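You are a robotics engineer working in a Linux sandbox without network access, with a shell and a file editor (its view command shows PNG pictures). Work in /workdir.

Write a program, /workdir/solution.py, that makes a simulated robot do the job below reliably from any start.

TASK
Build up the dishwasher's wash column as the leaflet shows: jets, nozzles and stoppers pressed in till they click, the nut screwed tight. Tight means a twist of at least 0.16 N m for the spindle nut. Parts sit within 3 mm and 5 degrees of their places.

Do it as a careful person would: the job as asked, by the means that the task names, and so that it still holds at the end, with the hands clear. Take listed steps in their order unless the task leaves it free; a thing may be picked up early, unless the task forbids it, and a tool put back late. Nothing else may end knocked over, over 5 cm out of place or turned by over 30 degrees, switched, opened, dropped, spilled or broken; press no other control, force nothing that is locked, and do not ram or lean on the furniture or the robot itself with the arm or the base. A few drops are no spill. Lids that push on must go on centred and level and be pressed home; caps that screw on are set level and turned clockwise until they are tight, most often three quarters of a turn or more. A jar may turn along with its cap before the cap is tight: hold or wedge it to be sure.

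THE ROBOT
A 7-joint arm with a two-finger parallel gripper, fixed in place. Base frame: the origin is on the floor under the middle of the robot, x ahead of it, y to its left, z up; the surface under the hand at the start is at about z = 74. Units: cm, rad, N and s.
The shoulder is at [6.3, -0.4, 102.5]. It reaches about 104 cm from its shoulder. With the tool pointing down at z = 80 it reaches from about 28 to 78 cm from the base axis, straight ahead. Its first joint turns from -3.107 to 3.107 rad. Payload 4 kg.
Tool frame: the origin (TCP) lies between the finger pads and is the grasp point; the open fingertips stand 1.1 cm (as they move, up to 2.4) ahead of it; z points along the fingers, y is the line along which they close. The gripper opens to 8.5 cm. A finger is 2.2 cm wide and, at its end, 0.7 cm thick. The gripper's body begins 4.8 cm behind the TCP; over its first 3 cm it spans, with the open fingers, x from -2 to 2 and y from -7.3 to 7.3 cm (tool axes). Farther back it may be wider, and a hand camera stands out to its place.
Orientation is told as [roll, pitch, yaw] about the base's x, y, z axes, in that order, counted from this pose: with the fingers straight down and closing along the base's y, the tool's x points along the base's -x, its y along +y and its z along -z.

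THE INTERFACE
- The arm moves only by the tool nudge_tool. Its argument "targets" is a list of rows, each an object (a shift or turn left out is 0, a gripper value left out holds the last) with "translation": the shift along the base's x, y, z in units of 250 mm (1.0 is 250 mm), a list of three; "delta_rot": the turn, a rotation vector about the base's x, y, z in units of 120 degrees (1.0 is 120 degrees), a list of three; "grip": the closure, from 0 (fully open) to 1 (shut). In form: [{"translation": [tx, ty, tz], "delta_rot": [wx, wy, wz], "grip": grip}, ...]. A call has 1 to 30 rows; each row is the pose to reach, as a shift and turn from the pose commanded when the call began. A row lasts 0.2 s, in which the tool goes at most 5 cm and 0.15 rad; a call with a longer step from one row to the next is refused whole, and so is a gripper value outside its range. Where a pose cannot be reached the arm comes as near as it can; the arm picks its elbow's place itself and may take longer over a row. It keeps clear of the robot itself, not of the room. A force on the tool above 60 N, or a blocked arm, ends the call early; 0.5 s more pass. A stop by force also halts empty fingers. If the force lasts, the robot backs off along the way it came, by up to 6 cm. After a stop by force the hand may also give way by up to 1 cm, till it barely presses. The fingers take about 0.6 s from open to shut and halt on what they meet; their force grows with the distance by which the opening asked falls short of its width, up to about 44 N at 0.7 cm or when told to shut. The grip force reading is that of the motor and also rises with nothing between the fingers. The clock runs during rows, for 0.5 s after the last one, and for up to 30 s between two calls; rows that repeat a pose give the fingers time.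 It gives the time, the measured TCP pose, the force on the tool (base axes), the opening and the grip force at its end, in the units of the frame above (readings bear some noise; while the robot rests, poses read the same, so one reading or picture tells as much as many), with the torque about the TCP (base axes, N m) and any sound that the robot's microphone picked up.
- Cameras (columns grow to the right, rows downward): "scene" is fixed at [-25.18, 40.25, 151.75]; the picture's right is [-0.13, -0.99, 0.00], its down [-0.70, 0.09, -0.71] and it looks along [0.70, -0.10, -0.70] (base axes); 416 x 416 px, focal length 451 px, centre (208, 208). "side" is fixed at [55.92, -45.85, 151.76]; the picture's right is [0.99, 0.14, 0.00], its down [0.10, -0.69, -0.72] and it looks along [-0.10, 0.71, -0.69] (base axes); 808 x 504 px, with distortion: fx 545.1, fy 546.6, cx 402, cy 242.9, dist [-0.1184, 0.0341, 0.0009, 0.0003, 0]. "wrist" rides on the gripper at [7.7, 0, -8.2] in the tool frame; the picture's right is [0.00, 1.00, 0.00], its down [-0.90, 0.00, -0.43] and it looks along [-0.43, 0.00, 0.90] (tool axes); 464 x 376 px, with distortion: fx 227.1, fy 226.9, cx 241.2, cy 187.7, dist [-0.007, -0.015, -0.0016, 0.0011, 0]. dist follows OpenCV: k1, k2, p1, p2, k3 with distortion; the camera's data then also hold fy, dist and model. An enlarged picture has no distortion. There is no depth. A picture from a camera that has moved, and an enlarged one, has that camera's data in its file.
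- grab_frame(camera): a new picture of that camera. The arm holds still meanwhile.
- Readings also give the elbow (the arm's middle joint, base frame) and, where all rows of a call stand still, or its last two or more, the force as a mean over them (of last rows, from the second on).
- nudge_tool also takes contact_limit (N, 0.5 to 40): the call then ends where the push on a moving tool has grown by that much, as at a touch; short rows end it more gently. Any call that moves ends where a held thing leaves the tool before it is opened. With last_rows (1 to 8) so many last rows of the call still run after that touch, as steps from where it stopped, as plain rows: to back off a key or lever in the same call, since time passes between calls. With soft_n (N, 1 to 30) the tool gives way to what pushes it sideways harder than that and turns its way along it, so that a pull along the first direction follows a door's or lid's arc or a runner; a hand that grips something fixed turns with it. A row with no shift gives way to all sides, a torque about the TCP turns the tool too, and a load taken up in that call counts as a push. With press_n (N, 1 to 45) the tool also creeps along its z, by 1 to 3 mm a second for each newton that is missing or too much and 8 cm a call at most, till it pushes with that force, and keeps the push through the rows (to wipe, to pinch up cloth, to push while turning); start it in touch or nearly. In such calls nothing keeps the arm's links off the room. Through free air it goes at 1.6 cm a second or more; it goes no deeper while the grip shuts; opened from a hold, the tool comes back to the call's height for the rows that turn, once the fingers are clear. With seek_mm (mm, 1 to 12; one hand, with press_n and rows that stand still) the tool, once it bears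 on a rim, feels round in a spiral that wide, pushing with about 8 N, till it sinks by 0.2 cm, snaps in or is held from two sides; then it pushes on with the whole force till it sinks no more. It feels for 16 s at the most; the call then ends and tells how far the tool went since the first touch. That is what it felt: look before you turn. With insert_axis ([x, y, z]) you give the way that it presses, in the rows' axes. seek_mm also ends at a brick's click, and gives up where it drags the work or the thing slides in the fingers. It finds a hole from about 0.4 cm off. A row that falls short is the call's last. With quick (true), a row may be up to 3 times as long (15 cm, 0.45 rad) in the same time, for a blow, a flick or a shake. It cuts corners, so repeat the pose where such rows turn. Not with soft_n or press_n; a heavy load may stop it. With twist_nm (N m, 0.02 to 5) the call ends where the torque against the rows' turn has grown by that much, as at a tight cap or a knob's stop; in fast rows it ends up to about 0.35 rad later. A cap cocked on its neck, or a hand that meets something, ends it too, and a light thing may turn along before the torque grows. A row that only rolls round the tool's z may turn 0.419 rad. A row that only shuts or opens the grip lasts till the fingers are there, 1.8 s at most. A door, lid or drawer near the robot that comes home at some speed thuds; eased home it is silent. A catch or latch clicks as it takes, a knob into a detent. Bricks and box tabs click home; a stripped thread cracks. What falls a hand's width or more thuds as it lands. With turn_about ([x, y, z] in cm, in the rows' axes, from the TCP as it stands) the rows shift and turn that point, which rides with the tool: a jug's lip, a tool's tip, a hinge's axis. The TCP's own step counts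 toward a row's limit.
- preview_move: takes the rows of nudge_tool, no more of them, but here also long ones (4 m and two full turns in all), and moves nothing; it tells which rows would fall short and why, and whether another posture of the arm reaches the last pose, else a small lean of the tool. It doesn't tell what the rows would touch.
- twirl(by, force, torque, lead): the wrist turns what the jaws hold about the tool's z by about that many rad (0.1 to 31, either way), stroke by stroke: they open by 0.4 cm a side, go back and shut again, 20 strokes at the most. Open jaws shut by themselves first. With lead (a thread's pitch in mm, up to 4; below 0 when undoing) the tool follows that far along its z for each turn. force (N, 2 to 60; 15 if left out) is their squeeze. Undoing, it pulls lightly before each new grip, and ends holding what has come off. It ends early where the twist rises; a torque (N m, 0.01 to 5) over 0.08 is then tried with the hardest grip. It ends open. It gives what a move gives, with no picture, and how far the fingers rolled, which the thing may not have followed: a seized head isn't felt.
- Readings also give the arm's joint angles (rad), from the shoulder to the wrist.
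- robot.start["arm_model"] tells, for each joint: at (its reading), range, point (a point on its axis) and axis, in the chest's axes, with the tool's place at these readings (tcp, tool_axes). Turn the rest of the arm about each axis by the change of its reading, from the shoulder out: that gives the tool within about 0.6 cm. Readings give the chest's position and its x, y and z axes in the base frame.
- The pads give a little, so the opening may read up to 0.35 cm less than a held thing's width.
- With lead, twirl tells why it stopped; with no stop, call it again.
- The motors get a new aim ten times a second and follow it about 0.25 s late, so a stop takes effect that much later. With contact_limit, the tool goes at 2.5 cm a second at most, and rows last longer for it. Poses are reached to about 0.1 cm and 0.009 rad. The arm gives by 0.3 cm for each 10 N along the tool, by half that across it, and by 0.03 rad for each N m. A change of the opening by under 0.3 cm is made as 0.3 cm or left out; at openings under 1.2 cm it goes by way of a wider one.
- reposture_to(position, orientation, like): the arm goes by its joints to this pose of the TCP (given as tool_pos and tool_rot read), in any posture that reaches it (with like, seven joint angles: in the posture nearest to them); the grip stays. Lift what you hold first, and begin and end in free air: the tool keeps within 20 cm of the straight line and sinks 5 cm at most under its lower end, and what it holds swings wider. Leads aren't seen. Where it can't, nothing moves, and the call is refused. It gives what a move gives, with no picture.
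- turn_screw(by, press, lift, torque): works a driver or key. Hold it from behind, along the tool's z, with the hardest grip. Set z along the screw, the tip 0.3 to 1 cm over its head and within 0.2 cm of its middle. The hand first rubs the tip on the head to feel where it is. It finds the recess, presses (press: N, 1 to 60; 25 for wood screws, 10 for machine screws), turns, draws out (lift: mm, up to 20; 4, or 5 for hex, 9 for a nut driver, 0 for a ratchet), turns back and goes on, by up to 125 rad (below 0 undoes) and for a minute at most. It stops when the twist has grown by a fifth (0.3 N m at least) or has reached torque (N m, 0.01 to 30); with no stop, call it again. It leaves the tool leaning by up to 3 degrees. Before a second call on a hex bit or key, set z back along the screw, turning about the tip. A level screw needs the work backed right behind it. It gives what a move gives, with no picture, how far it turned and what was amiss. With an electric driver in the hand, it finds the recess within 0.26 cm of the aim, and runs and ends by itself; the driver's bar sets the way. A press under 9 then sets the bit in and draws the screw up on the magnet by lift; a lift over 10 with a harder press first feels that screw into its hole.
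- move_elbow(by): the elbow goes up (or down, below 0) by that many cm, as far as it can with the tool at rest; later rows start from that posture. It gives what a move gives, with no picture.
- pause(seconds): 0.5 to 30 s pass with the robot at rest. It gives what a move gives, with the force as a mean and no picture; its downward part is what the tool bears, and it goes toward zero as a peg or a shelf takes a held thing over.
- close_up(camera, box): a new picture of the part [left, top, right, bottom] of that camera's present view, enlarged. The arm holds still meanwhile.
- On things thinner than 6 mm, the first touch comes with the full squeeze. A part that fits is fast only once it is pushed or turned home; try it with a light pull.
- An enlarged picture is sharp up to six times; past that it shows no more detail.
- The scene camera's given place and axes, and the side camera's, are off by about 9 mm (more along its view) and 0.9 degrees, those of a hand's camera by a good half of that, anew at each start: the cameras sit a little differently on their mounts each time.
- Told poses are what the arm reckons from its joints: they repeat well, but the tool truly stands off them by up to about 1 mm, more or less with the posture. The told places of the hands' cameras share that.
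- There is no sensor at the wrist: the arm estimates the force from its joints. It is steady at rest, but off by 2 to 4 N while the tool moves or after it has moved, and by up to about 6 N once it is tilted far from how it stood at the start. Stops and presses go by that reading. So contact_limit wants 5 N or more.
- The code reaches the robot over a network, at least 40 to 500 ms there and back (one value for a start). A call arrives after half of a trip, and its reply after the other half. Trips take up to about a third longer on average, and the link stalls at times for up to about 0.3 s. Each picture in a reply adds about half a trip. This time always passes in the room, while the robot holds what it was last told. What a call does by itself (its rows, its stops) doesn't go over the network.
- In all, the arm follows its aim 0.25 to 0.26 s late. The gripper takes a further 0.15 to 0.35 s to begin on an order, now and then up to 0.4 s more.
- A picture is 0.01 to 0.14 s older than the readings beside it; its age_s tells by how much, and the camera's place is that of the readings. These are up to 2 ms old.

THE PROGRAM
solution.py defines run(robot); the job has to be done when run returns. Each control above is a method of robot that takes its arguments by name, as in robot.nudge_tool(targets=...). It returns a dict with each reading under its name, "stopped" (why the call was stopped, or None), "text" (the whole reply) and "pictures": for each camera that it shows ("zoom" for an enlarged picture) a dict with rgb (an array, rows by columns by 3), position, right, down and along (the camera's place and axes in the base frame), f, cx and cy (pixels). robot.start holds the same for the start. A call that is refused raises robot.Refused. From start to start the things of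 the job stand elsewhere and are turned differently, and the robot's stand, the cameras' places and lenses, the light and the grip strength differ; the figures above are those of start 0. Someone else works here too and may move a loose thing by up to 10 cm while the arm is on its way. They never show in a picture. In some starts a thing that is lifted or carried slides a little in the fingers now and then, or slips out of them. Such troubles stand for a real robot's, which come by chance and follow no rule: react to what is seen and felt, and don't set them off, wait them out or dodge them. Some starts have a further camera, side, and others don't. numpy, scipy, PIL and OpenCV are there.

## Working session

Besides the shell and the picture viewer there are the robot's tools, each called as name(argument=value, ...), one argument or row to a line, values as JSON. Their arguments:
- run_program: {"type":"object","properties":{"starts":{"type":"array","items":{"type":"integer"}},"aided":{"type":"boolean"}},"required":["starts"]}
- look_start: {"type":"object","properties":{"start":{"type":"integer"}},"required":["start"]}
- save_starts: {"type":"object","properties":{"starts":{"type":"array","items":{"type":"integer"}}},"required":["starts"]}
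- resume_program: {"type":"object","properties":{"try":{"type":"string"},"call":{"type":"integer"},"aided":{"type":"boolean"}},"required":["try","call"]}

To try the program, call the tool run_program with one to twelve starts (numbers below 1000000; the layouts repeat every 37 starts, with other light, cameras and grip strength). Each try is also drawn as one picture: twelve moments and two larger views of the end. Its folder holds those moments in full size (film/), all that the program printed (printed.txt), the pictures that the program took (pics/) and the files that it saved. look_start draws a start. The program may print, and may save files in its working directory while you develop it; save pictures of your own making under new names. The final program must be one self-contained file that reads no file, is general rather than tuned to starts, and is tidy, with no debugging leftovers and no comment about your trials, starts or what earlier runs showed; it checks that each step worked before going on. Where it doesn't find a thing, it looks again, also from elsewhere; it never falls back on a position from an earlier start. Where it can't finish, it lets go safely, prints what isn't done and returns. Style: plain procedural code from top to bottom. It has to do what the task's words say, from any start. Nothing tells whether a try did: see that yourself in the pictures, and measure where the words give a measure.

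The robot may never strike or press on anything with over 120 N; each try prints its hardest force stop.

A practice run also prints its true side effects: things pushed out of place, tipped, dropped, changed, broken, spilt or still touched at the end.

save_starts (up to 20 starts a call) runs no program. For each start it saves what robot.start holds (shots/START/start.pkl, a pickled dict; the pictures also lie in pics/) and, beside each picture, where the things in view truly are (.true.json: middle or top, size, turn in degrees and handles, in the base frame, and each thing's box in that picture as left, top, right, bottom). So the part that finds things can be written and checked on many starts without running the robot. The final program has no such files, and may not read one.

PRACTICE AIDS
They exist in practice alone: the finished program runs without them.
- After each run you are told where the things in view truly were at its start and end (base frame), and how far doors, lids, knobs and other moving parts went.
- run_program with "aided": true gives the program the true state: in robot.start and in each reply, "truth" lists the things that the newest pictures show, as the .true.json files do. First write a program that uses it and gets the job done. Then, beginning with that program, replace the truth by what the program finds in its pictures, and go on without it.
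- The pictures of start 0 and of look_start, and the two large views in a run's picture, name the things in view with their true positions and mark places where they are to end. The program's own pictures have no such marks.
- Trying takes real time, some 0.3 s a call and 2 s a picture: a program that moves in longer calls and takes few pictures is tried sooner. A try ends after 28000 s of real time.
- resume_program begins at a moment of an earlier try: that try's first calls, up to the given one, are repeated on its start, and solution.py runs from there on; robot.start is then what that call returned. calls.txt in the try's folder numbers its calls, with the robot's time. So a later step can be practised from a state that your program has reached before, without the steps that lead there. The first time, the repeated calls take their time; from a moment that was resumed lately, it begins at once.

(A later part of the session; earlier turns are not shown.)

```bash
cd /workdir/dev; cat a_head.py; cat t83.py; cat p19.py p8.py bx.sh; cat z_exp.py
```

```text
"""Builds up the dishwasher's wash column in the order of the leaflet.

Lengths are in cm, angles in rad, forces in N. A pose is a position and a rotation matrix. The
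hand's attitude is told by its heading (where the side with the camera points) and its lean about
the closing line (above 0 the camera is on the upper side).
"""
import cv2
import numpy as np
from scipy.optimize import least_squares
from scipy.spatial.transform import Rotation

UP = np.array([0.0, 0.0, 1.0])

# Turned parts as (radius, height) outlines. Height 0 is the face that a part is seated on.
PROFILE = {
    'jet': [(0, -0.8), (0.36, -0.8), (0.45, -0.68), (0.45, 0), (0.8, 0), (0.8, 1.1), (0.48, 1.4), (0.2, 1.4), (0, 1.4)],
    'nozzle': [(0, -0.8), (0.22, -0.8), (0.32, -0.68), (0.32, 0), (0.7, 0), (0.7, 1.1), (0.42, 1.4), (0.1, 1.4), (0, 1.4)],
    'stopper': [(0, -0.8), (0.48, -0.8), (0.6, -0.68), (0.6, 0), (1.0, 0), (1.0, 1.0), (0, 1.25)],
    'bung': [(0, -2.2), (0.88, -2.2), (1.0, -2.08), (1.0, 0), (1.3, 0), (1.3, 1.25), (1.15, 1.4), (0, 1.4)],
    'ring': [(0.65, 0), (1.6, 0), (1.6, 0.8), (0.65, 0.8)],
    'bush': [(0.65, 0), (1.2, 0), (1.2, 1.6), (0.65, 1.6)],
    'nut': [(0.62, 0), (1.6, 0), (1.6, 1.5), (0.62, 1.5)],
    'cup': [(0, 0), (1.9, 0), (2.15, 0.4), (2.15, 3.1), (2.15, 3.4), (1.95, 3.4), (1.95, 0.28), (0, 0.28)],
}
COLOURED, TWO_SIDED, IN_WELLS = ('jet', 'nozzle', 'stopper', 'bung'), ('ring', 'bush', 'nut'), ('cup', 'bung')
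# The parts that are pressed in: their arm, and their holes' distances from its hub.
PLUGS = {'stopper': ('wash arm', [14.4]), 'jet': ('wash arm', [5.2, 10.0]), 'nozzle': ('rinse arm', [6.5, 13.0])}
# How a part is held: its radius there, the stretch of its height that the pads touch, the height that they
# should stay above, and how far over its seat it may be let go.
HOLD = {'jet': (0.8, 0, 1.1, 0.05, 0.4), 'nozzle': (0.7, 0, 1.1, 0.05, 0.4), 'stopper': (1.0, 0, 1.0, 0.05, 0.4),
        'bung': (1.3, 0, 1.25, -0.2, 1.0), 'cup': (2.15, 2.3, 3.4, 1.9, 0.9), 'ring': (1.6, 0, 0.8, -0.2, 3.2), 'bush': (1.2, 0, 1.6, 0, 2.5),
        'nut': (1.6, 0, 1.5, 0.2, 0.0), 'wash arm': (1.5, -1.6, 0, -1.6, 2.5), 'rinse arm': (1.15, -1.2, 0.4, -1.2, 2.5)}
# A part that is let go at more than this tilt falls back on its head.
TIPS_BACK = 2.0
# By this angle a spray arm lags behind the fingers that swing it.
FINGER_PLAY = 0.008
# Spray arms, from the middle of the upper face. rock is how far they tilt freely on the spindle, give how much further
# for each N cm, and holes are (distance from the hub, radius).
ARM = {
    'wash arm': dict(length=32.0, width=3.0, depth=1.6, hub=(1.5, 1.0), rock=0.05, give=0.00006, holes=[(5.2, 0.52), (10.0, 0.52), (14.4, 0.67)]),
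    'rinse arm': dict(length=29.0, width=2.2, depth=1.2, hub=(1.15, 0.8), rock=0.067, give=0.00016, holes=[(6.5, 0.38), (13.0, 0.38)]),
}
# The column, from the middle of its block's upper face.
BLOCK = (20.0, 14.0, 3.0)
CUP_WELLS, CUP_WELL_RADIUS = [(6.2, 1.2), (-6.2, 1.2)], 2.275
BUNG_WELL, BUNG_WELL_RADIUS = (0.0, -4.7), 1.075
WELL_DEPTH, BOSS_HEIGHT, SPINDLE_HEIGHT = 2.2, 2.0, 11.35
THICKNESS = {'ring': 0.8, 'wash arm': 2.6, 'bush': 1.6, 'rinse arm': 2.0}

# The trays, from the middle of the floor: the rack's middle and length, its holes, and the side of the arm's two rests.
TRAY = {
    'wash tray': dict(rack=(0.0, 27.8), holes=[(-12.5, 0.5), (-7.5, 0.5), (-2.5, 0.5), (2.5, 0.5), (7.5, 0.65), (12.5, 0.65)], rests=7.0),
    'rinse tray': dict(rack=(-5.0, 17.8), holes=[(-12.5, 0.36), (-7.5, 0.36), (-2.5, 0.36), (2.5, 0.36)], rests=-7.0),
}
TRAY_SIZE, TRAY_FLOOR, RIM = (34.0, 22.0), 0.4, 0.4
# How many there are of each part, in the order in which they are looked for.
COUNT = {'wash arm': 1, 'rinse arm': 1, 'jet': 4, 'stopper': 2, 'bung': 1, 'ring': 2, 'bush': 1, 'nozzle': 4, 'cup': 2, 'nut': 1}

LEAFLET = ['bung', 'cup', 'cup', 'ring', 'wash arm'] + ['stopper'] * 2 + ['jet'] * 4 + ['bush', 'rinse arm'] + ['nozzle'] * 4 + ['ring', 'nut']
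NUT_TWIST, NUT_PITCH = 0.35, 1.75

state = {}


class Setback(Exception):
    """A move went wrong, and the step has to be taken up anew."""


class Unfinished(Exception):
    """The job cannot be carried on."""
from lib import *
import time
L=load('046_start35'); S=[d for d in L if d['tag']=='state']; state.update(S[0]['state'])
views=[corrected(sm(d),state['camera error']) for d in L if d['tag']=='survey'][:18]
close=[sm(d) for d in load('049_start35') if d['tag']=='examine']
kind='rinse arm'; place=np.array([79.6,4.9,76.2]); rot=turned(np.radians(46)*UP)
def trial(vs,roll,pitch):
    r=rot@turned([roll,pitch,0]); p=place+ARM[kind]['depth']/2*(r[:,2]-UP)
    shifts=[match(v,kind,p,r,1.0)[0] for v in vs]
    return fit(vs,kind,p,r,[0.5,0.5,0.5,0.02+abs(roll)/3,0.05,0.05],(9,7,5,3,2),rot,shifts)
for vs in (close,close+views):
  for roll in (0,-0.3,0.3,-0.6,0.6,-1,1,1.57):
    t=time.time(); p,r,s=trial(vs,roll,0); print(len(vs),roll,p,np.degrees(np.arcsin(r[2,1])).round(),round(s,2),'%.1f'%(time.time()-t))
def experiment(robot):
    restore(state['robot'], '046_start35', 571)
    state['things'] = others(loose('rinse arm')[0])
    arm = examine('rinse arm', np.array([79.6, 4.9, 76.2]), np.radians(46), [])
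    say(arm)
    state['things'].append(arm)
    verbose()
    fetch('rinse arm')
    fixed_shot('x', state['pos'], 40)
    picture_of(state['pos'] + state['rot'] @ [0, 0, 2], 14)
def experiment(robot):
    build()
#!/bin/bash
cd /workdir; cat dev/[a-y]_*.py dev/z_exp.py dev/$1 > solution.py; python3 -c "import ast;ast.parse(open('solution.py').read())"


# ---- experiment scaffolding
import pickle, traceback, time
LOG, OUT = [], []
np.set_printoptions(precision=2, suppress=True, linewidth=250)
def say(*a):
    OUT.append('%5.0f %3d ' % (state['reply']['t'], state['calls']) + ' '.join('%.2f' % x if isinstance(x, (float, np.floating)) else str(x) for x in a))
def brief(tag, r=None):
    r = r or state['reply']
    say(tag, 'p', r['tool_pos'], 'F', r['force'], 'w', r['width'], r['grip_force'], 'stop', (r['stopped'] or '')[:50], r.get('heard', ''))
def keep(tag, v):
    d = {k: x for k, x in v.items() if k not in ('smooth', 'rgb') and not isinstance(k, tuple)}
    d.update(tag=tag, p=state['pos'], R=state['rot'], width=state['width'], jpg=cv2.imencode('.jpg', v['rgb'], [1, 95])[1], held=state['held'], n=len(LOG))
    LOG.append(d)
    return v
def snapshot():
    return pickle.loads(pickle.dumps({k: v for k, v in state.items() if not isinstance(k, tuple) and k not in ('robot', 'reply', 'clutter', 'bulky', 'points')}))
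def fixed_shot(tag, point, span, cam='scene'):
    aim = state['aim']
    if cam not in state: state[cam] = act('grab_frame', camera=cam)['pictures'][cam]
    c = state[cam]
    q = np.array(point, float) - c['position']
    z = q @ c['along']
    u = np.array([c['cx'] + c['f'] * (q @ c['right']) / z, c['cy'] + c['f'] * (q @ c['down']) / z])
    size = np.array(c['rgb'].shape[1::-1], float)
    half = size / 2 * max(span * c['f'] / z / size[0], 1 / 6)
    u = np.clip(u, half, size - half)
    r = act('close_up', camera=cam, box=np.r_[u - half, u + half].tolist())
    state['aim'] = aim
    return keep(tag, r['pictures']['zoom'])
def wrap_call(name, before=None, after=None):
    f = globals()[name]
    def g(*a, **k):
        old = state['tag0'] = state.get('tag'); state['tag'] = name if name not in ('act', 'picture_of', 'fit', 'travel', 'look_at', 'picture_of_held') else old
        try:
            if before: before(*a, **k)
            r = f(*a, **k)
            if after: after(r, *a, **k)
            return r
        except Setback as e:
            if not hasattr(e, 'told'): e.told = 1; say('!! SETBACK in', name, str(e)[:150], state['pos'], 'w', state['width'], state['reply']['joint angles'], '#%d' % len(LOG))
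            raise
        finally:
            state['tag'] = old
    globals()[name] = g
deg = lambda a: '%.0f' % np.degrees(a)
def _act(r, name, **k):
    state['calls'] += 1
    if state['calls'] > state.get('limit', 9999): state['limit'] = 99999; raise KeyError('too many calls')
    j3 = r.get('joint angles', [0] * 7)[2]
    if name == 'reposture_to' or 'joint angles' in r and (r['joint angles'][5] < 0.3 or abs(r['joint angles'][1]) > 1.85 or abs(j3) > 1.6): say('      joints', name, state.get('tag'), r['joint angles'], r['tool_pos'], 'lean', deg(lean_of(state['rot'])), 'from %.2f' % state.get('j3', 0))
    state['j3'] = j3
    if name == 'twirl': brief('  twirl', r); say('     ', r['text'][r['text'].rfind(']]') + 2:][:40].replace('\n', ' | '))
    elif 'seek_mm' in k: say('   seek', r['text'][r['text'].rfind(']]') + 2:][:200].replace('\n', ' | '), r['tool_pos'])
    elif name == 'nudge_tool' and (r['stopped'] or r.get('heard')) and state['tag'] not in ('touch_down', 'park'): brief('   .%s %s' % (state['tag'], k.get('contact_limit', '')), r)
def _fit(r, views, kind, pos, rot, *a, **k):
    if state['tag'] == 'sight_held': LOG[-1].setdefault('fits', []).append((kind, r[0], r[1])); state['shares'] = state.get('shares', [])[-2:] + [round(float(r[2]), 2)]
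    elif state['tag'] in ('refit_loose', 'sits'):
        say('    fit', state['tag'], kind, 'share', float(r[2]), 'd', r[0] - pos, 'turn', np.degrees(turn_between(rot, r[1])).round(0), '#%d' % (len(LOG) - 1))
        LOG[-1].setdefault('fits', []).append((kind, r[0], r[1]))
    elif 'jpg' in LOG[-1]: LOG[-1]['last'] = (kind, r[0], r[1])
def _arm(r, arm, view, yaws):
    say('    arm', arm['kind'], 'share', float(r[2]), 'd', r[0] - arm['pos'], 'dyaw %.2f' % np.degrees(wrap(bearing(r[1][:, 0]) - bearing(arm['rot'][:, 0]))), 'off %.2f' % np.degrees(wrap(2 * (bearing(r[1][:, 0]) - proper_yaw(arm['kind']))) / 2), '#%d' % (len(LOG) - 1))
    LOG[-1]['fits'] = [(arm['kind'], r[0], r[1])]
def _plan(r, kind):
    g, arm, yaw = r
    if g: say('  plan', kind, 'seat' if g['for_seat'] else 'PARK', centre_of(g['part']), 'tilt', deg(np.arccos(g['part']['rot'][2, 2])), 'lean', deg(lean_of(g['rot'])), deg(lean_of(g['way']['rot'])), 'head', deg(wrap(heading_of(g['rot']) - azimuth(g['pos']))), 'w', g['held']['width'], g['opening'], 'cost', g['cost'], g['way']['cost'], 'short', g['way'].get('short', ''), 'SWING %s' % deg(wrap(yaw - bearing(arm['rot'][:, 0]))) if arm else '')
def _mount(kind):
    state['limit'] = min(state['calls'] + 260, 1500); say('MOUNT', kind); LOG.append(dict(tag='state', kind=kind, call=state['calls'], state=snapshot()))
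def _ident(t, views, kind, centre, reach):
    say('  identify', kind, centre, 'share', float(t[1]), t[0] and centre_of(t[0]), t[0] and t[0]['rot'][:, 2], '#%d' % (len(LOG) - 1))
    LOG[-1]['ask'] = (kind, centre)
    if t[0]: LOG[-1]['fits'] = [(kind, t[0]['pos'], t[0]['rot'])]
def instrument():
    wrap_call('act', after=_act)
    wrap_call('picture_of', after=lambda v, *a: keep(state['tag'], v))
    wrap_call('fit', after=_fit); wrap_call('refit_arm', after=_arm); wrap_call('plan', after=_plan); wrap_call('mount', before=_mount); wrap_call('identify', after=_ident)
    wrap_call('touch_down', after=lambda r, *a: say('   rise', float(r)))
    wrap_call('take', after=lambda r, g: say('   taken w', state['width'], 'held', state['held']['pos'], 'lean', deg(upright_lean(state['held'])), state.get('shares'), '#%d' % (len(LOG) - 1)))
    wrap_call('sight_held', after=lambda r: say('    held d', centre_of(in_fingers(r[0])) - centre_of(state['as seen'] or state['held']), 'y %.2f' % ((r[0]['pos'] - state['pos']) @ state['rot'][:, 1]), deg(upright_lean(in_fingers(r[0])) - upright_lean(state['as seen'] or state['held'])), state['shares'][-2:], '#%d' % (len(LOG) - 1)))
    wrap_call('bear_on', after=lambda r, s, o: say('    bear', float(r), state['pos'], state['reply']['force']))
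    for n in ('feel_in', 'slide_in'): wrap_call(n, before=lambda w: say('  seat', w['seat']['spot'], 'lean', deg(lean_of(w['rot'])), 'head', deg(wrap(heading_of(w['rot']) - azimuth(w['seat']['pos']))), 'short', float(w['short'])),
              after=lambda r, w: say('   fed', 'NO' if r is None else 'h %.2f sag %.2f' % (state['pos'][2] - r[2], sag(w['seat'])), state['heard']))
    wrap_call('press', before=lambda: state.update(p0=state['pos']), after=lambda r: say('   press', r, state['pos'] - state['p0'], state['reply']['force']))
    wrap_call('way_to', after=lambda r, *a: max(strain(*q) for q in r) > 1.05 and say('      PATH strain', float(max(strain(*q) for q in r)), state['tag0']))
    wrap_call('pressing', after=lambda r, p, *a: say('   pressing', p['spot'], 'lean', deg(lean_of(r[1])), 'head', deg(wrap(heading_of(r[1]) - bearing(p['mounted']['rot'] @ p['spot']))), 'load', float(effort(p['pos'] + r[0], r[1]))))
    wrap_call('trim_clutter', before=lambda p: say('  > TRIM'))
    wrap_call('sits', after=lambda r, *a: say('   sits', r))
    wrap_call('push_into_well', after=lambda r, s: say('   pushed', r, state['pos'] - s['pos']))
    wrap_call('tighten', after=lambda r, *a: say('   tight', r))
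    wrap_call('calibrate', after=lambda r, c, v: say('cal', r, state['camera error'], c['pos'], state['lens']['pos'] - CAMERA, state['offset']))
    for n in ('shove', 'search_near', 'search', 'swing', 'park', 'press_with_fingertips', 'align_arms', 'regain'): wrap_call(n, before=lambda *a, n=n: say('  >', n))
    for n in ('refit_loose', 'sight_hole', 'sight_arms', 'survey', 'stereo_views', 'examine', 'travel', 'put_on_seat'): wrap_call(n)
def begin(robot):
    state['calls'] = 0
    prepare(robot)
def run(robot):
    try:
        begin(robot); instrument()
        experiment(robot)
        say('DONE')
    except Exception as e:
        say('ENDED', repr(e) if isinstance(e, (Unfinished, Setback)) else traceback.format_exc()); print(OUT[-1][-400:])
    try: fixed_shot('end', state['column']['pos'] + 5 * UP, 40)
    except Exception: pass
    LOG.append(dict(tag='state', kind='end', state=snapshot(), clutter=state['clutter'], bulky=state.get('bulky'), points=np.float32(state.get('points', 0))))
    for d in LOG:
        if d['tag'] in ('stereo_views',): d.pop('jpg', None)
    pickle.dump(LOG, open('log.pkl', 'wb'))
    open('out.txt', 'w').write('\n'.join(OUT) + '\n')
def restore(robot, folder, call):
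    L = pickle.load(open('/workdir/runs/%s/log.pkl' % folder, 'rb'))
    S = [d for d in L if d['tag'] == 'state']
    state.update([d for d in S if d.get('call') == call][0]['state']); state.update({k: S[-1][k] for k in ('clutter', 'bulky', 'points')})
    LOG.append(dict(tag='none'))
    aim = state['aim']; act('pause', seconds=0.5); state['aim'] = aim
def verbose():
    def after(r, path, width=None, **k):
        say('      go', state['tag'], len(path), path[-1][0], k, '->', r['tool_pos'], r['force'], r['ft_torque'], 'w', r['width'], (r['stopped'] or '')[:200], r.get('heard', ''))
    f = globals()['follow']
    def g(path, width=None, **k):
        r = f(path, width, **k); after(r, path, width, **k); return r
    globals()['follow'] = g
```

```bash
cd /workdir/dev; cat b_geom.py c_pic.py f_look.py g_room.py
```

```text
# ---------------------------------------------------------------- geometry

def wrap(angle):
    return (angle + np.pi) % (2 * np.pi) - np.pi


def unit(vector):
    return vector / np.linalg.norm(vector, axis=-1, keepdims=True)


def flat(angle):
    return np.array([np.cos(angle), np.sin(angle), 0.0])


def bearing(vector):
    return np.arctan2(vector[1], vector[0])


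def apart(first, second):
    """The distance between points as seen from above."""
    return np.linalg.norm(np.subtract(first, second)[..., :2], axis=-1)


def turned(vector):
    return Rotation.from_rotvec(vector).as_matrix()


def turn_between(first, second):
    return Rotation.from_matrix(second @ first.T).as_rotvec()


def frame_along(axis):
    """A rotation whose z is the given axis."""
    side = unit(np.cross([1, 0, 0] if abs(axis[2]) > 0.7 else UP, axis))
    return np.stack([side, np.cross(axis, side), axis], 1)


def circle(x, y, z, radius, count=32):
    """Edge samples, each a point and its tangent."""
    a = (np.arange(count) + 0.5) * 2 * np.pi / count
    return np.stack([x + radius * np.cos(a), y + radius * np.sin(a), z + 0 * a, -np.sin(a), np.cos(a), 0 * a], 1)


def segment(start, end, spacing):
    start, run = np.array(start, float), np.subtract(end, start)
    count = max(2, int(np.linalg.norm(run) / spacing))
    return np.hstack([start + np.outer((np.arange(count) + 0.5) / count, run), np.tile(unit(run), (count, 1))])


def rectangle(length, width, z, spacing=0.5, x=0.0, y=0.0):
    corners = [(x + a * length / 2, y + b * width / 2, z) for a, b in ((-1, -1), (1, -1), (1, 1), (-1, 1))]
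    return np.vstack([segment(corners[i - 1], corners[i], spacing) for i in range(4)])


def placed(edges, pos, rot):
    return np.hstack([edges[:, :3] @ rot.T + pos, edges[:, 3:] @ rot.T])


def inside_part(kind, points):
    """Which points, in a turned part's own frame, lie in its material."""
    if ('section', kind) not in state:
        section = np.zeros((400, 150), np.uint8)
        cv2.fillPoly(section, [np.int32(np.round(np.array(PROFILE[kind]) * 50 + [0, 150]))], 1)
        state['section', kind] = cv2.erode(section, np.ones((3, 3), np.uint8)) > 0
    r = np.clip(np.hypot(points[..., 0], points[..., 1]) * 50 + 0.5, 0, 149).astype(int)
    return state['section', kind][np.clip(points[..., 2] * 50 + 150.5, 0, 399).astype(int), r]


def outline(kind, eye):
    """The edges of a thing that show from the point eye, both in the thing's own frame."""
    if kind == 'column':
        return np.vstack([rectangle(*BLOCK[:2], 0), circle(*BUNG_WELL, 0, BUNG_WELL_RADIUS, 24),
                          circle(0, 0, BOSS_HEIGHT, 1.7, 24), circle(0, 0, SPINDLE_HEIGHT, 0.5, 16)]
                         + [circle(x, y, 0, CUP_WELL_RADIUS, 40) for x, y in CUP_WELLS])
    if kind in TRAY:
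        tray = TRAY[kind]
        return np.vstack([rectangle(tray['rack'][1], 2.4, 1.0, x=tray['rack'][0])] + [circle(x, 0, 1.0, r, 12) for x, r in tray['holes']]
                         + [rectangle(0.8, 4.4, 0.8, x=x, y=tray['rests']) for x in (-11, 11)])
    if kind in ARM:
        arm = ARM[kind]
        radius, height = arm['hub']
        rim = rectangle(arm['length'], arm['width'], 0, 0.3)
        return np.vstack([rim[np.abs(rim[:, 0]) > radius + 0.5], circle(0, 0, height, radius), circle(0, 0, height, 0.67, 20)]
                         + [circle(side * x, 0, 0, r, 20) for x, r in arm['holes'] for side in (-1, 1)])
    profile = PROFILE[kind]
    steep = eye[2] > 1.2 * np.hypot(eye[0], eye[1])
    edges = [circle(0, 0, z, r, int(16 + 20 * r)) for (r, z), (_, below) in zip(profile, np.roll(profile, 1, 0))
             if r > 0 and (not 0 < z - below < 0.2 or z < 0 and steep)]
    for (r0, z0), (r1, z1) in zip(profile, profile[1:]):
        if z1 - z0 > 0.25:
            cosine = (r0 + (r1 - r0) * (eye[2] - z0) / (z1 - z0)) / max(np.hypot(eye[0], eye[1]), 1e-6)
            for side in (-1, 1) if abs(cosine) < 1 else ():
                way = flat(bearing(eye) + side * np.arccos(cosine))
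                edges.append(segment(r0 * way + z0 * UP, r1 * way + z1 * UP, 0.1))
    edges = np.vstack(edges)
    sight = edges[:, None, :3] + (0.08 + 5.2 * np.linspace(0, 1, 60)[:, None] ** 1.4) * unit(eye - edges[:, :3])[:, None]
    return edges[~inside_part(kind, sight).any(1)]


# ---------------------------------------------------------------- pictures

def told_pose(picture):
    left, _, right = np.linalg.svd(np.stack([picture['right'], picture['down'], picture['along']], 1))
    return np.array(picture['position'], float), left @ right


def corrected(view, error):
    """The view with its camera's told place put right by the error of its mount."""
    pos, rot = view['told']
    return dict(view, pos=pos + rot @ error[:3], rot=rot @ turned(error[3:]))


def project(view, points):
    local = (np.asarray(points, float) - view['pos']) @ view['rot']
    depth = np.maximum(local[..., 2], 1e-3)
    return np.stack([view['cx'] - 0.5 + view['f'] * local[..., 0] / depth,
                     view['cy'] - 0.5 + view['f'] * local[..., 1] / depth], -1)


def sight_lines(view, pixels):
    x, y = np.moveaxis((np.asarray(pixels, float) + 0.5 - [view['cx'], view['cy']]) / view['f'], -1, 0)
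    return unit(np.stack([x, y, np.ones_like(x)], -1) @ view['rot'].T)


def on_level(view, pixels, z):
    rays = sight_lines(view, pixels)
    return view['pos'] + rays * ((z - view['pos'][2]) / rays[..., 2])[..., None]


def in_picture(view, pixels, margin=0):
    height, width = view['rgb'].shape[:2]
    return np.all((pixels >= margin) & (pixels <= [width - 1 - margin, height - 1 - margin]), -1)


def sample(image, pixels):
    pixels = np.clip(pixels, -9, 9999).astype(np.float32)
    return cv2.remap(image, pixels[..., 0], pixels[..., 1], cv2.INTER_LINEAR)


def pixels_and_normals(view, edges):
    pixels = project(view, edges[:, :3])
    along = unit(project(view, edges[:, :3] + 0.01 * edges[:, 3:]) - pixels + 1e-9)
    return pixels, along[:, ::-1] * [1, -1]


def snap(view, edges, reach, shift=0):
    """For each edge sample: the picture's nearest clear edge, its normal and a weight."""
    pixels, normals = pixels_and_normals(view, edges)
    pixels = pixels + shift
    steps = np.arange(-int(reach) - 3, int(reach) + 4)
    strip = sum(sample(view['smooth'], pixels[:, None] + steps[:, None] * normals[:, None] + aside * (normals[:, ::-1] * [-1, 1])[:, None])
                for aside in (-1.5, 0, 1.5)) / 3
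    slope = np.linalg.norm(strip[:, 2:] - strip[:, :-2], axis=-1) / 2
    middle, steps = slope[:, 1:-1], steps[2:-2]
    merit = np.sqrt(middle) * (middle >= slope[:, :-2]) * (middle > slope[:, 2:]) * np.exp(-0.5 * (steps / reach) ** 2)
    best, rows = merit.argmax(1), np.arange(len(edges))
    before, peak, after = (slope[rows, best + k] for k in range(3))
    offset = steps[best] + np.clip(0.5 * (before - after) / np.minimum(before - 2 * peak + after, -1e-6), -0.5, 0.5)
    weight = np.clip((peak - 1.0) / 3, 0, 1) * (merit.max(1) > 0) * in_picture(view, pixels, reach + 4)
    return pixels + offset[:, None] * normals, normals, weight


def best_shift(view, edges, reach, stride=2):
    """The shift in the picture that lays the edge samples best on its edges, and how well (0 to 1)."""
    if ('grain', stride) not in view:
        soft = cv2.GaussianBlur(view['smooth'], (0, 0), 0.5 * stride)
        dx, dy = (cv2.Sobel(soft, cv2.CV_32F, *order)[::stride, ::stride] / 8 for order in ((1, 0), (0, 1)))
        scale = (dx * dx + dy * dy).sum(-1) + 4
        view['grain', stride] = np.dstack([(dx * dx - dy * dy).sum(-1) / scale, 2 * (dx * dy).sum(-1) / scale])
    pixels, normals = pixels_and_normals(view, edges)
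    count = int(reach / stride)
    cells = np.round(pixels / stride).astype(int)
    grain = cv2.copyMakeBorder(view['grain', stride], *[2 * count] * 4, cv2.BORDER_CONSTANT)
    total = np.zeros((2 * count + 1, 2 * count + 1), np.float32)
    for (x, y), (nx, ny) in zip(cells + count, normals):
        patch = grain[y:y + 2 * count + 1, x:x + 2 * count + 1]
        if min(x, y) >= 0 and patch.shape[:2] == total.shape:
            total += patch[..., 0] * np.float32(nx * nx - ny * ny) + patch[..., 1] * np.float32(2 * nx * ny)
    y, x = np.unravel_index(total.argmax(), total.shape)
    return stride * np.array([x - count, y - count]), total.max() / len(edges)


def behind_fingers(view, points):
    """Which points the fingers hide in a picture of the hand's camera."""
    pos, rot = view['hand']
    eye, local = (view['pos'] - pos) @ rot, (points - pos) @ rot
    hidden = np.zeros(len(points), bool)
    for low, high in hand_boxes(view['width'], 0.3)[:FINGER_BOXES]:
        near, far = np.sort([(low - 0.04 - eye) / (local - eye + 1e-9), (high + 0.04 - eye) / (local - eye + 1e-9)], 0)
        hidden |= near.max(1) < np.minimum(far.min(1), 1)
    return hidden


def seen_edges(view, kind, pos, rot, hidden=None):
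    """The edge samples of a thing that show in the view, in the thing's own frame."""
    edges = outline(kind, (view['pos'] - pos) @ rot)
    points = edges[:, :3] @ rot.T + pos
    keep = ~behind_fingers(view, points) & in_picture(view, project(view, points), 6)
    return edges[keep if hidden is None else keep & ~hidden(view, edges[:, :3])]


def fit(views, kind, pos, rot, play, reaches=(5, 3, 2, 2), axes=np.eye(3), shifts=None, hidden=None, slack=1e-4):
    """Lays a thing's outline on the edges in the views.

    play tells how far it may be from the given pose, in shifts along and turns about the axes, and
    slack how far each camera may be off. Returns the pose and the share of the outline that the pictures bear out.
    """
    stiffness = 1 / np.r_[play, [slack] * 2 * len(views)] ** 2
    change, start_pos, start_rot, share = np.zeros(len(stiffness)), pos, rot, 0.0

    def aside(number):
        return views[number]['rot'][:, :2] @ change[6 + 2 * number:8 + 2 * number]

    for index, reach in enumerate(reaches):
        marks = []
        for number, view in enumerate(views):
            edges = seen_edges(view, kind, pos, rot, hidden)
            if len(edges) > 4:
                shift = shifts[number] if shifts and index == 0 else 0
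                marks.append((number, edges[:, :3], *snap(view, placed(edges, pos + aside(number), rot), reach, shift)))
        if not marks:
            return pos, rot, 0.0
        for tolerance in (20 * reach if shifts and index == 0 else reach, reach / 2, reach / 3):
            rows, errors = [], []
            for number, points, found, normals, _ in marks:
                view, lever = views[number], points @ rot.T
                pixels = project(view, pos + aside(number) + lever)
                slope = np.stack([((project(view, pos + aside(number) + lever + 0.01 * way) - pixels) * normals).sum(1) * 100 for way in axes.T], 1)
                rows.append(np.hstack([slope, np.cross(lever @ axes, slope), np.kron(np.eye(len(views))[number], slope @ axes.T @ view['rot'][:, :2])]))
                errors.append(((found - pixels) * normals).sum(1))
            rows, errors, clear = np.vstack(rows), np.concatenate(errors), np.concatenate([m[4] for m in marks])
            weights = 0.3 * clear / (1 + (errors / tolerance) ** 2) ** 2
            change += np.linalg.solve(rows.T @ (weights[:, None] * rows) + np.diag(stiffness), rows.T @ (weights * errors) - stiffness * change)
            pos, rot = start_pos + axes @ change[:3], turned(axes @ change[3:6]) @ start_rot
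        share = np.mean(clear * (np.abs(errors) < 1.2))
    return pos, rot, share


# ---------------------------------------------------------------- telling how a part lies

def colour_mask(rgb, kind):
    """How much each pixel has of a part's colour, from 0 to 1."""
    r, g, b = np.moveaxis(rgb.astype(np.float32), -1, 0)
    share = {'jet': lambda: (b - np.maximum(r, 0.75 * g + 0.25 * r)) / (b + 20) - 0.22,
             'stopper': lambda: (r - g - 1.5 * np.abs(g - b)) / (r + 20) - 0.27,
             'bung': lambda: (g - np.maximum(r, 1.15 * b)) / (g + 20) - 0.14,
             'nozzle': lambda: (np.minimum(r, 1.15 * g) - b - np.maximum(r - 1.5 * g, 0)) / (r + 20) - 0.36}['nozzle' if kind == 'bush' else kind]()
    return np.clip(share * 8 + 0.5, 0, 1)


def middle_of(kind):
    return (PROFILE[kind][0][1] + max(z for _, z in PROFILE[kind])) / 2


def centre_of(thing):
    return thing['pos'] + (middle_of(thing['kind']) * thing['rot'][:, 2] if thing['kind'] in PROFILE else 0)


def silhouette_shift(view, kind, pos, rot, reach, stride=4):
    """The shift in the picture that lays a coloured part's silhouette best on its colour, and how well (0 to 1)."""
    if ('colour', kind) not in view:
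        mask = cv2.resize(colour_mask(view['smooth'], kind), None, fx=1 / stride, fy=1 / stride, interpolation=cv2.INTER_AREA)
        view['colour', kind] = cv2.copyMakeBorder(mask, *[200] * 4, cv2.BORDER_CONSTANT)
    rims = [(project(view, circle(0, 0, z, r, 16)[:, :3] @ rot.T + pos) + 0.5) / stride - 0.5 for r, z in PROFILE[kind]]
    low, high = np.floor(np.min(rims, (0, 1))).astype(int) - 6, np.ceil(np.max(rims, (0, 1))).astype(int) + 7
    shape = np.zeros((high - low)[::-1], np.uint8)
    for pair in zip(rims, rims[1:]):
        cv2.fillConvexPoly(shape, cv2.convexHull(np.int32((np.vstack(pair) - low) * 16)), 1, shift=4)
    border, count = cv2.dilate(shape, np.ones((11, 11), np.uint8)) - shape, min(int(reach / stride), 80)
    patch = view['colour', kind][max(low[1] + 200 - count, 0):high[1] + 200 + count, max(low[0] + 200 - count, 0):high[0] + 200 + count]
    if patch.shape != (shape.shape[0] + 2 * count, shape.shape[1] + 2 * count):
        return np.zeros(2), 0.0
    inner, outer = (cv2.matchTemplate(patch, part.astype(np.float32), cv2.TM_CCORR) for part in (shape, border))
    overlap = inner / (shape.sum() + np.maximum(outer, 0))
    y, x = np.unravel_index(overlap.argmax(), overlap.shape)
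    return stride * np.array([x - count, y - count]), overlap.max()


def match(view, kind, pos, rot, reach):
    """The shift in the picture, of up to reach cm, at which a thing is best seen, and how well."""
    reach = reach * view['f'] / np.linalg.norm(pos - view['pos'])
    if kind in COLOURED:
        return silhouette_shift(view, kind, pos, rot, reach)
    edges = seen_edges(view, kind, pos, rot)
    return best_shift(view, placed(edges, pos, rot), reach) if len(edges) > 8 else (np.zeros(2), 0.0)


def identify(views, kind, centre, reach):
    """Tries the ways that a turned part may rest near the centre. Returns the thing and its outline's share.

    The closed end of a cup or a stopper shows only edges that the other end has too, so it needs the better share.
    A cup's outline may catch on the wrong one of two edges, so it is also tried turned over, nearer and farther.
    """
    def sighted(middle, axis, within):
        pos, rot = middle - middle_of(kind) * axis, frame_along(axis)
        shifts, scores = zip(*[match(view, kind, pos, rot, within) for view in views])
        return np.mean(scores), shifts, pos, rot

    def best_of(trials):
        fits.extend(fit(views, kind, pos, rot, [reach] * 3 + [0.2] * 3, (7, 5, 3, 2, 2), shifts=shifts, slack=0.03) for _, shifts, pos, rot in trials)
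        pos, rot, share = max(fits, key=lambda trial: trial[2] + {'cup': 0.07, 'stopper': -0.115}.get(kind, 0) * trial[1][2, 2])
        return dict(kind=kind, pos=pos, rot=rot), share

    sides, fits = [1] if kind in TWO_SIDED else [1, -1], []
    plain = [side * axis for side in sides for axis in [UP, *map(flat, np.arange(0, np.pi, np.pi / (24 if kind == 'cup' else 12)))]]
    slanted = [unit(flat(a) + rise * UP) for a in np.arange(0, 2 * np.pi, np.pi / 9) for rise in (-2.5, -1, -0.4, 0.4, 1, 2.5)]
    for axes in (plain, slanted):
        trials = sorted((sighted(centre, axis, reach) for axis in axes), key=lambda trial: -trial[0])
        part, share = best_of(trials[:3] + [trial for trial in trials[3:] if abs(trial[3][2, 2]) > 0.99])
        for _ in range(2 if kind == 'cup' else 0):
            middle, sight = centre_of(part), unit(centre_of(part) - views[-1]['pos'])
            part, share = best_of([sighted(middle + step * sight, side * part['rot'][:, 2], 0.2) for side in sides for step in (-0.5, 0, 0.5)])
        if share > 0.75:
            break
    return part, share


# ---------------------------------------------------------------- the room and the way through it

def window(centre, half, cell):
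    """A square grid on the table."""
    return dict(corner=np.array(centre[:2], float) - half, cell=cell, size=(int(2 * half / cell),) * 2)


def cells_of(grid, points):
    return (np.asarray(points)[..., :2] - grid['corner']) / grid['cell']


def value_at(grid, values, points):
    x, y = np.moveaxis(np.clip(cells_of(grid, points) + 0.5, 0, grid['size'][0] - 1).astype(int), -1, 0)
    return values[y, x]


def disc(grid, radius):
    return cv2.getStructuringElement(cv2.MORPH_ELLIPSE, (2 * round(radius / grid['cell']) + 1,) * 2)


def lattice(xs, ys, zs):
    return np.stack(np.meshgrid(xs, ys, zs), -1).reshape(-1, 3)


def slab(x, y, length, width, low, high):
    return lattice([x - length / 2, x + length / 2], [y - width / 2, y + width / 2], [low, high])


def frustum(first, second):
    return np.vstack([circle(0, 0, z, r, 24)[:, :3] for r, z in (first, second)])


def solids(kind):
    """A thing as convex solids, each given by its corners in the thing's own frame."""
    if kind == 'column':
        return [slab(0, 0, *BLOCK[:2], -BLOCK[2], 0), frustum((1.7, 0), (1.7, BOSS_HEIGHT))]
    if kind == 'spindle':
        return [frustum((0.6, 0), (0.6, SPINDLE_HEIGHT))]
    if kind in TRAY:
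        tray, (length, width) = TRAY[kind], TRAY_SIZE
        return ([slab(0, 0, length, width, 0, 0), slab(tray['rack'][0], 0, tray['rack'][1], 2.4, 0, 1.0)]
                + [piece for side in (-1, 1) for piece in (slab(side * (length - RIM) / 2, 0, RIM, width, 0, 0.6),
                                                           slab(0, side * (width - RIM) / 2, length, RIM, 0, 0.6),
                                                           slab(side * 11, tray['rests'], 0.8, 4.4, 0, 0.8))])
    if kind in ARM:
        arm = ARM[kind]
        return ([slab(share * arm['length'], 0, arm['length'] / 16, arm['width'], -arm['depth'], 0) for share in np.arange(-7.5, 8) / 16]
                + [frustum((arm['hub'][0], 0), arm['hub'])])
    return [frustum(*pair) for pair in zip(PROFILE[kind], PROFILE[kind][1:])]


def solids_of(thing):
    if ('solids', thing['kind']) not in state:
        state['solids', thing['kind']] = solids(thing['kind'])
    return [corners @ thing['rot'].T + thing['pos'] for corners in state['solids', thing['kind']]]


def tops_of(grid, things):
    """The height of the table and of these things over a grid."""
    heights = np.full(grid['size'], state['table'], np.float32)
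    for corners in sorted((corners for thing in things for corners in solids_of(thing)), key=lambda corners: corners[:, 2].max()):
        cv2.fillConvexPoly(heights, cv2.convexHull(np.int32(cells_of(grid, corners) * 16)), corners[:, 2].max(), shift=4)
    return heights


def height_map(grid, things):
    """The height of the table, of these things and of the clutter on it, over a grid."""
    room = state['room']
    onto = np.c_[np.eye(2) * grid['cell'] / room['cell'], cells_of(room, grid['corner'])]
    return np.maximum(tops_of(grid, things), cv2.warpAffine(state['clutter'], onto, grid['size'], flags=cv2.INTER_NEAREST | cv2.WARP_INVERSE_MAP))


def others(*left_out):
    return [thing for thing in state['things'] if not any(thing is other for other in left_out)]


def room_map(things, margin):
    return cv2.dilate(height_map(state['room'], things), disc(state['room'], margin))


def headroom(grid, heights, points):
    """How far a set of points may sink before it touches the height map."""
    return (points[..., 2] - value_at(grid, heights, points)).min(-1)


def underside(width, lean):
    """Points on the faces of the hand that look down at this lean: those of the fingers, and those of the rest."""
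    key = ('underside', round(width, 1), lean > 0)
    if key not in state:
        faces = []
        for index, box in enumerate(hand_boxes(key[1])):
            x, y, z = (np.linspace(low, high, int((high - low) / (0.25 if index < 4 else 1.0)) + 2) for low, high in box.T)
            faces.append(np.vstack([lattice(x, y, z[-1]), lattice(x[0 if lean > 0 else -1], y, z)]))
        state[key] = np.vstack(faces[:4]), np.vstack(faces[4:])
    return state[key]


def swings(start, end):
    """Ways round the robot's base from one pose to another, with the hand leaning early, evenly, late or not in between."""
    first, last = (np.array([apart(pos, SHOULDER), azimuth(pos), pos[2], wrap(heading_of(rot) - azimuth(pos)), lean_of(rot)])
                   for pos, rot in (start, end))
    roll = state['reply']['joint angles'][6]
    first[3] = roll + wrap(first[3] - roll)
    turned_first, turned_last = np.r_[first[:4], last[4]], np.r_[last[:4], first[4]]
    upright = [np.r_[min(key[0], 62), key[1:4], 0] for key in (first, last)]
    for keys in ([first, last], [first, turned_last, last], [first, turned_first, last], [first, *upright, last]):
        path = [start]
        for a, b in zip(keys, keys[1:]):
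            run = b - a
            count = int(max(np.linalg.norm(run[:3] * [1, max(a[0], b[0]), 1]) / 3, np.hypot(run[1] + run[3], run[4]) / 0.13)) + 1
            for key in a + np.outer(np.arange(1, count + 1) / count, run):
                path.append((polar(*key[:3]), attitude(key[1] + key[3], key[4])))
        yield path


def arched(path, heights, width):
    """The path, raised so that the hand and what it holds pass over the height map."""
    load = np.vstack(solids_of(state['held'])) if state['held'] else np.zeros((0, 3))
    z = np.array([pos[2] + max(0, 1.5 - headroom(state['room'], heights, np.vstack([*underside(width, lean_of(rot)), load]) @ rot.T + pos))
                  for pos, rot in path])
    for _ in range(len(z) ** 2):
        z[1:-1] = np.maximum(z[1:-1], (z[:-2] + z[2:]) / 2)
    return [(np.r_[pos[:2], height], rot) for (pos, rot), height in zip(path, z)]


def way_to(pos, rot, width):
    """The easiest path to a pose over all that stands in the way. It passes things closely only where the arm's reach demands it."""
    least, best = np.inf, None
    for margin in (2.0, 0.8):
        heights = np.maximum(room_map(state['things'], margin), state['table'] + 4)
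        for path in swings(state['aim'], (pos, rot)):
            path = arched(path, heights, width)
            worst = max(strain(*pose) for pose in path)
            if worst < max(0.8, strain(pos, rot), strain(*state['aim'])) + 0.1:
                return path
            if worst < least:
                least, best = worst, path
        if least < 2:
            break
    return best


def expect(reply):
    if reply['stopped']:
        raise Setback(reply['stopped'])


def travel(pos, rot, width=None):
    """Goes to a pose: straight up as far as is needed, over all that stands in the way, and straight down."""
    path = way_to(pos, rot, max(state['width'], width or 0))
    if path[0][0][2] > state['aim'][0][2] + 0.3:
        expect(move(path[0][0]))
    steps = []
    for (a, _), (b, to_rot) in zip(path, path[1:]):
        count = int(np.linalg.norm(b - a) / 4.5) + 1
        steps += [(a + (b - a) * (index + 1) / count, to_rot) for index in range(count)]
    expect(follow(steps, width))
    if np.linalg.norm(path[-1][0] - state['pos']) > 1.0 or np.linalg.norm(turn_between(rot, state['rot'])) > 0.1:
        state['fell short'] = True
        raise Setback('the arm fell short')
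    if abs(state['reply']['joint angles'][2]) > 0.45:
        act('move_elbow', by=10)
    if np.linalg.norm(pos - state['pos']) > 0.2:
        expect(move(pos, rot, step=2, contact_limit=12))
```

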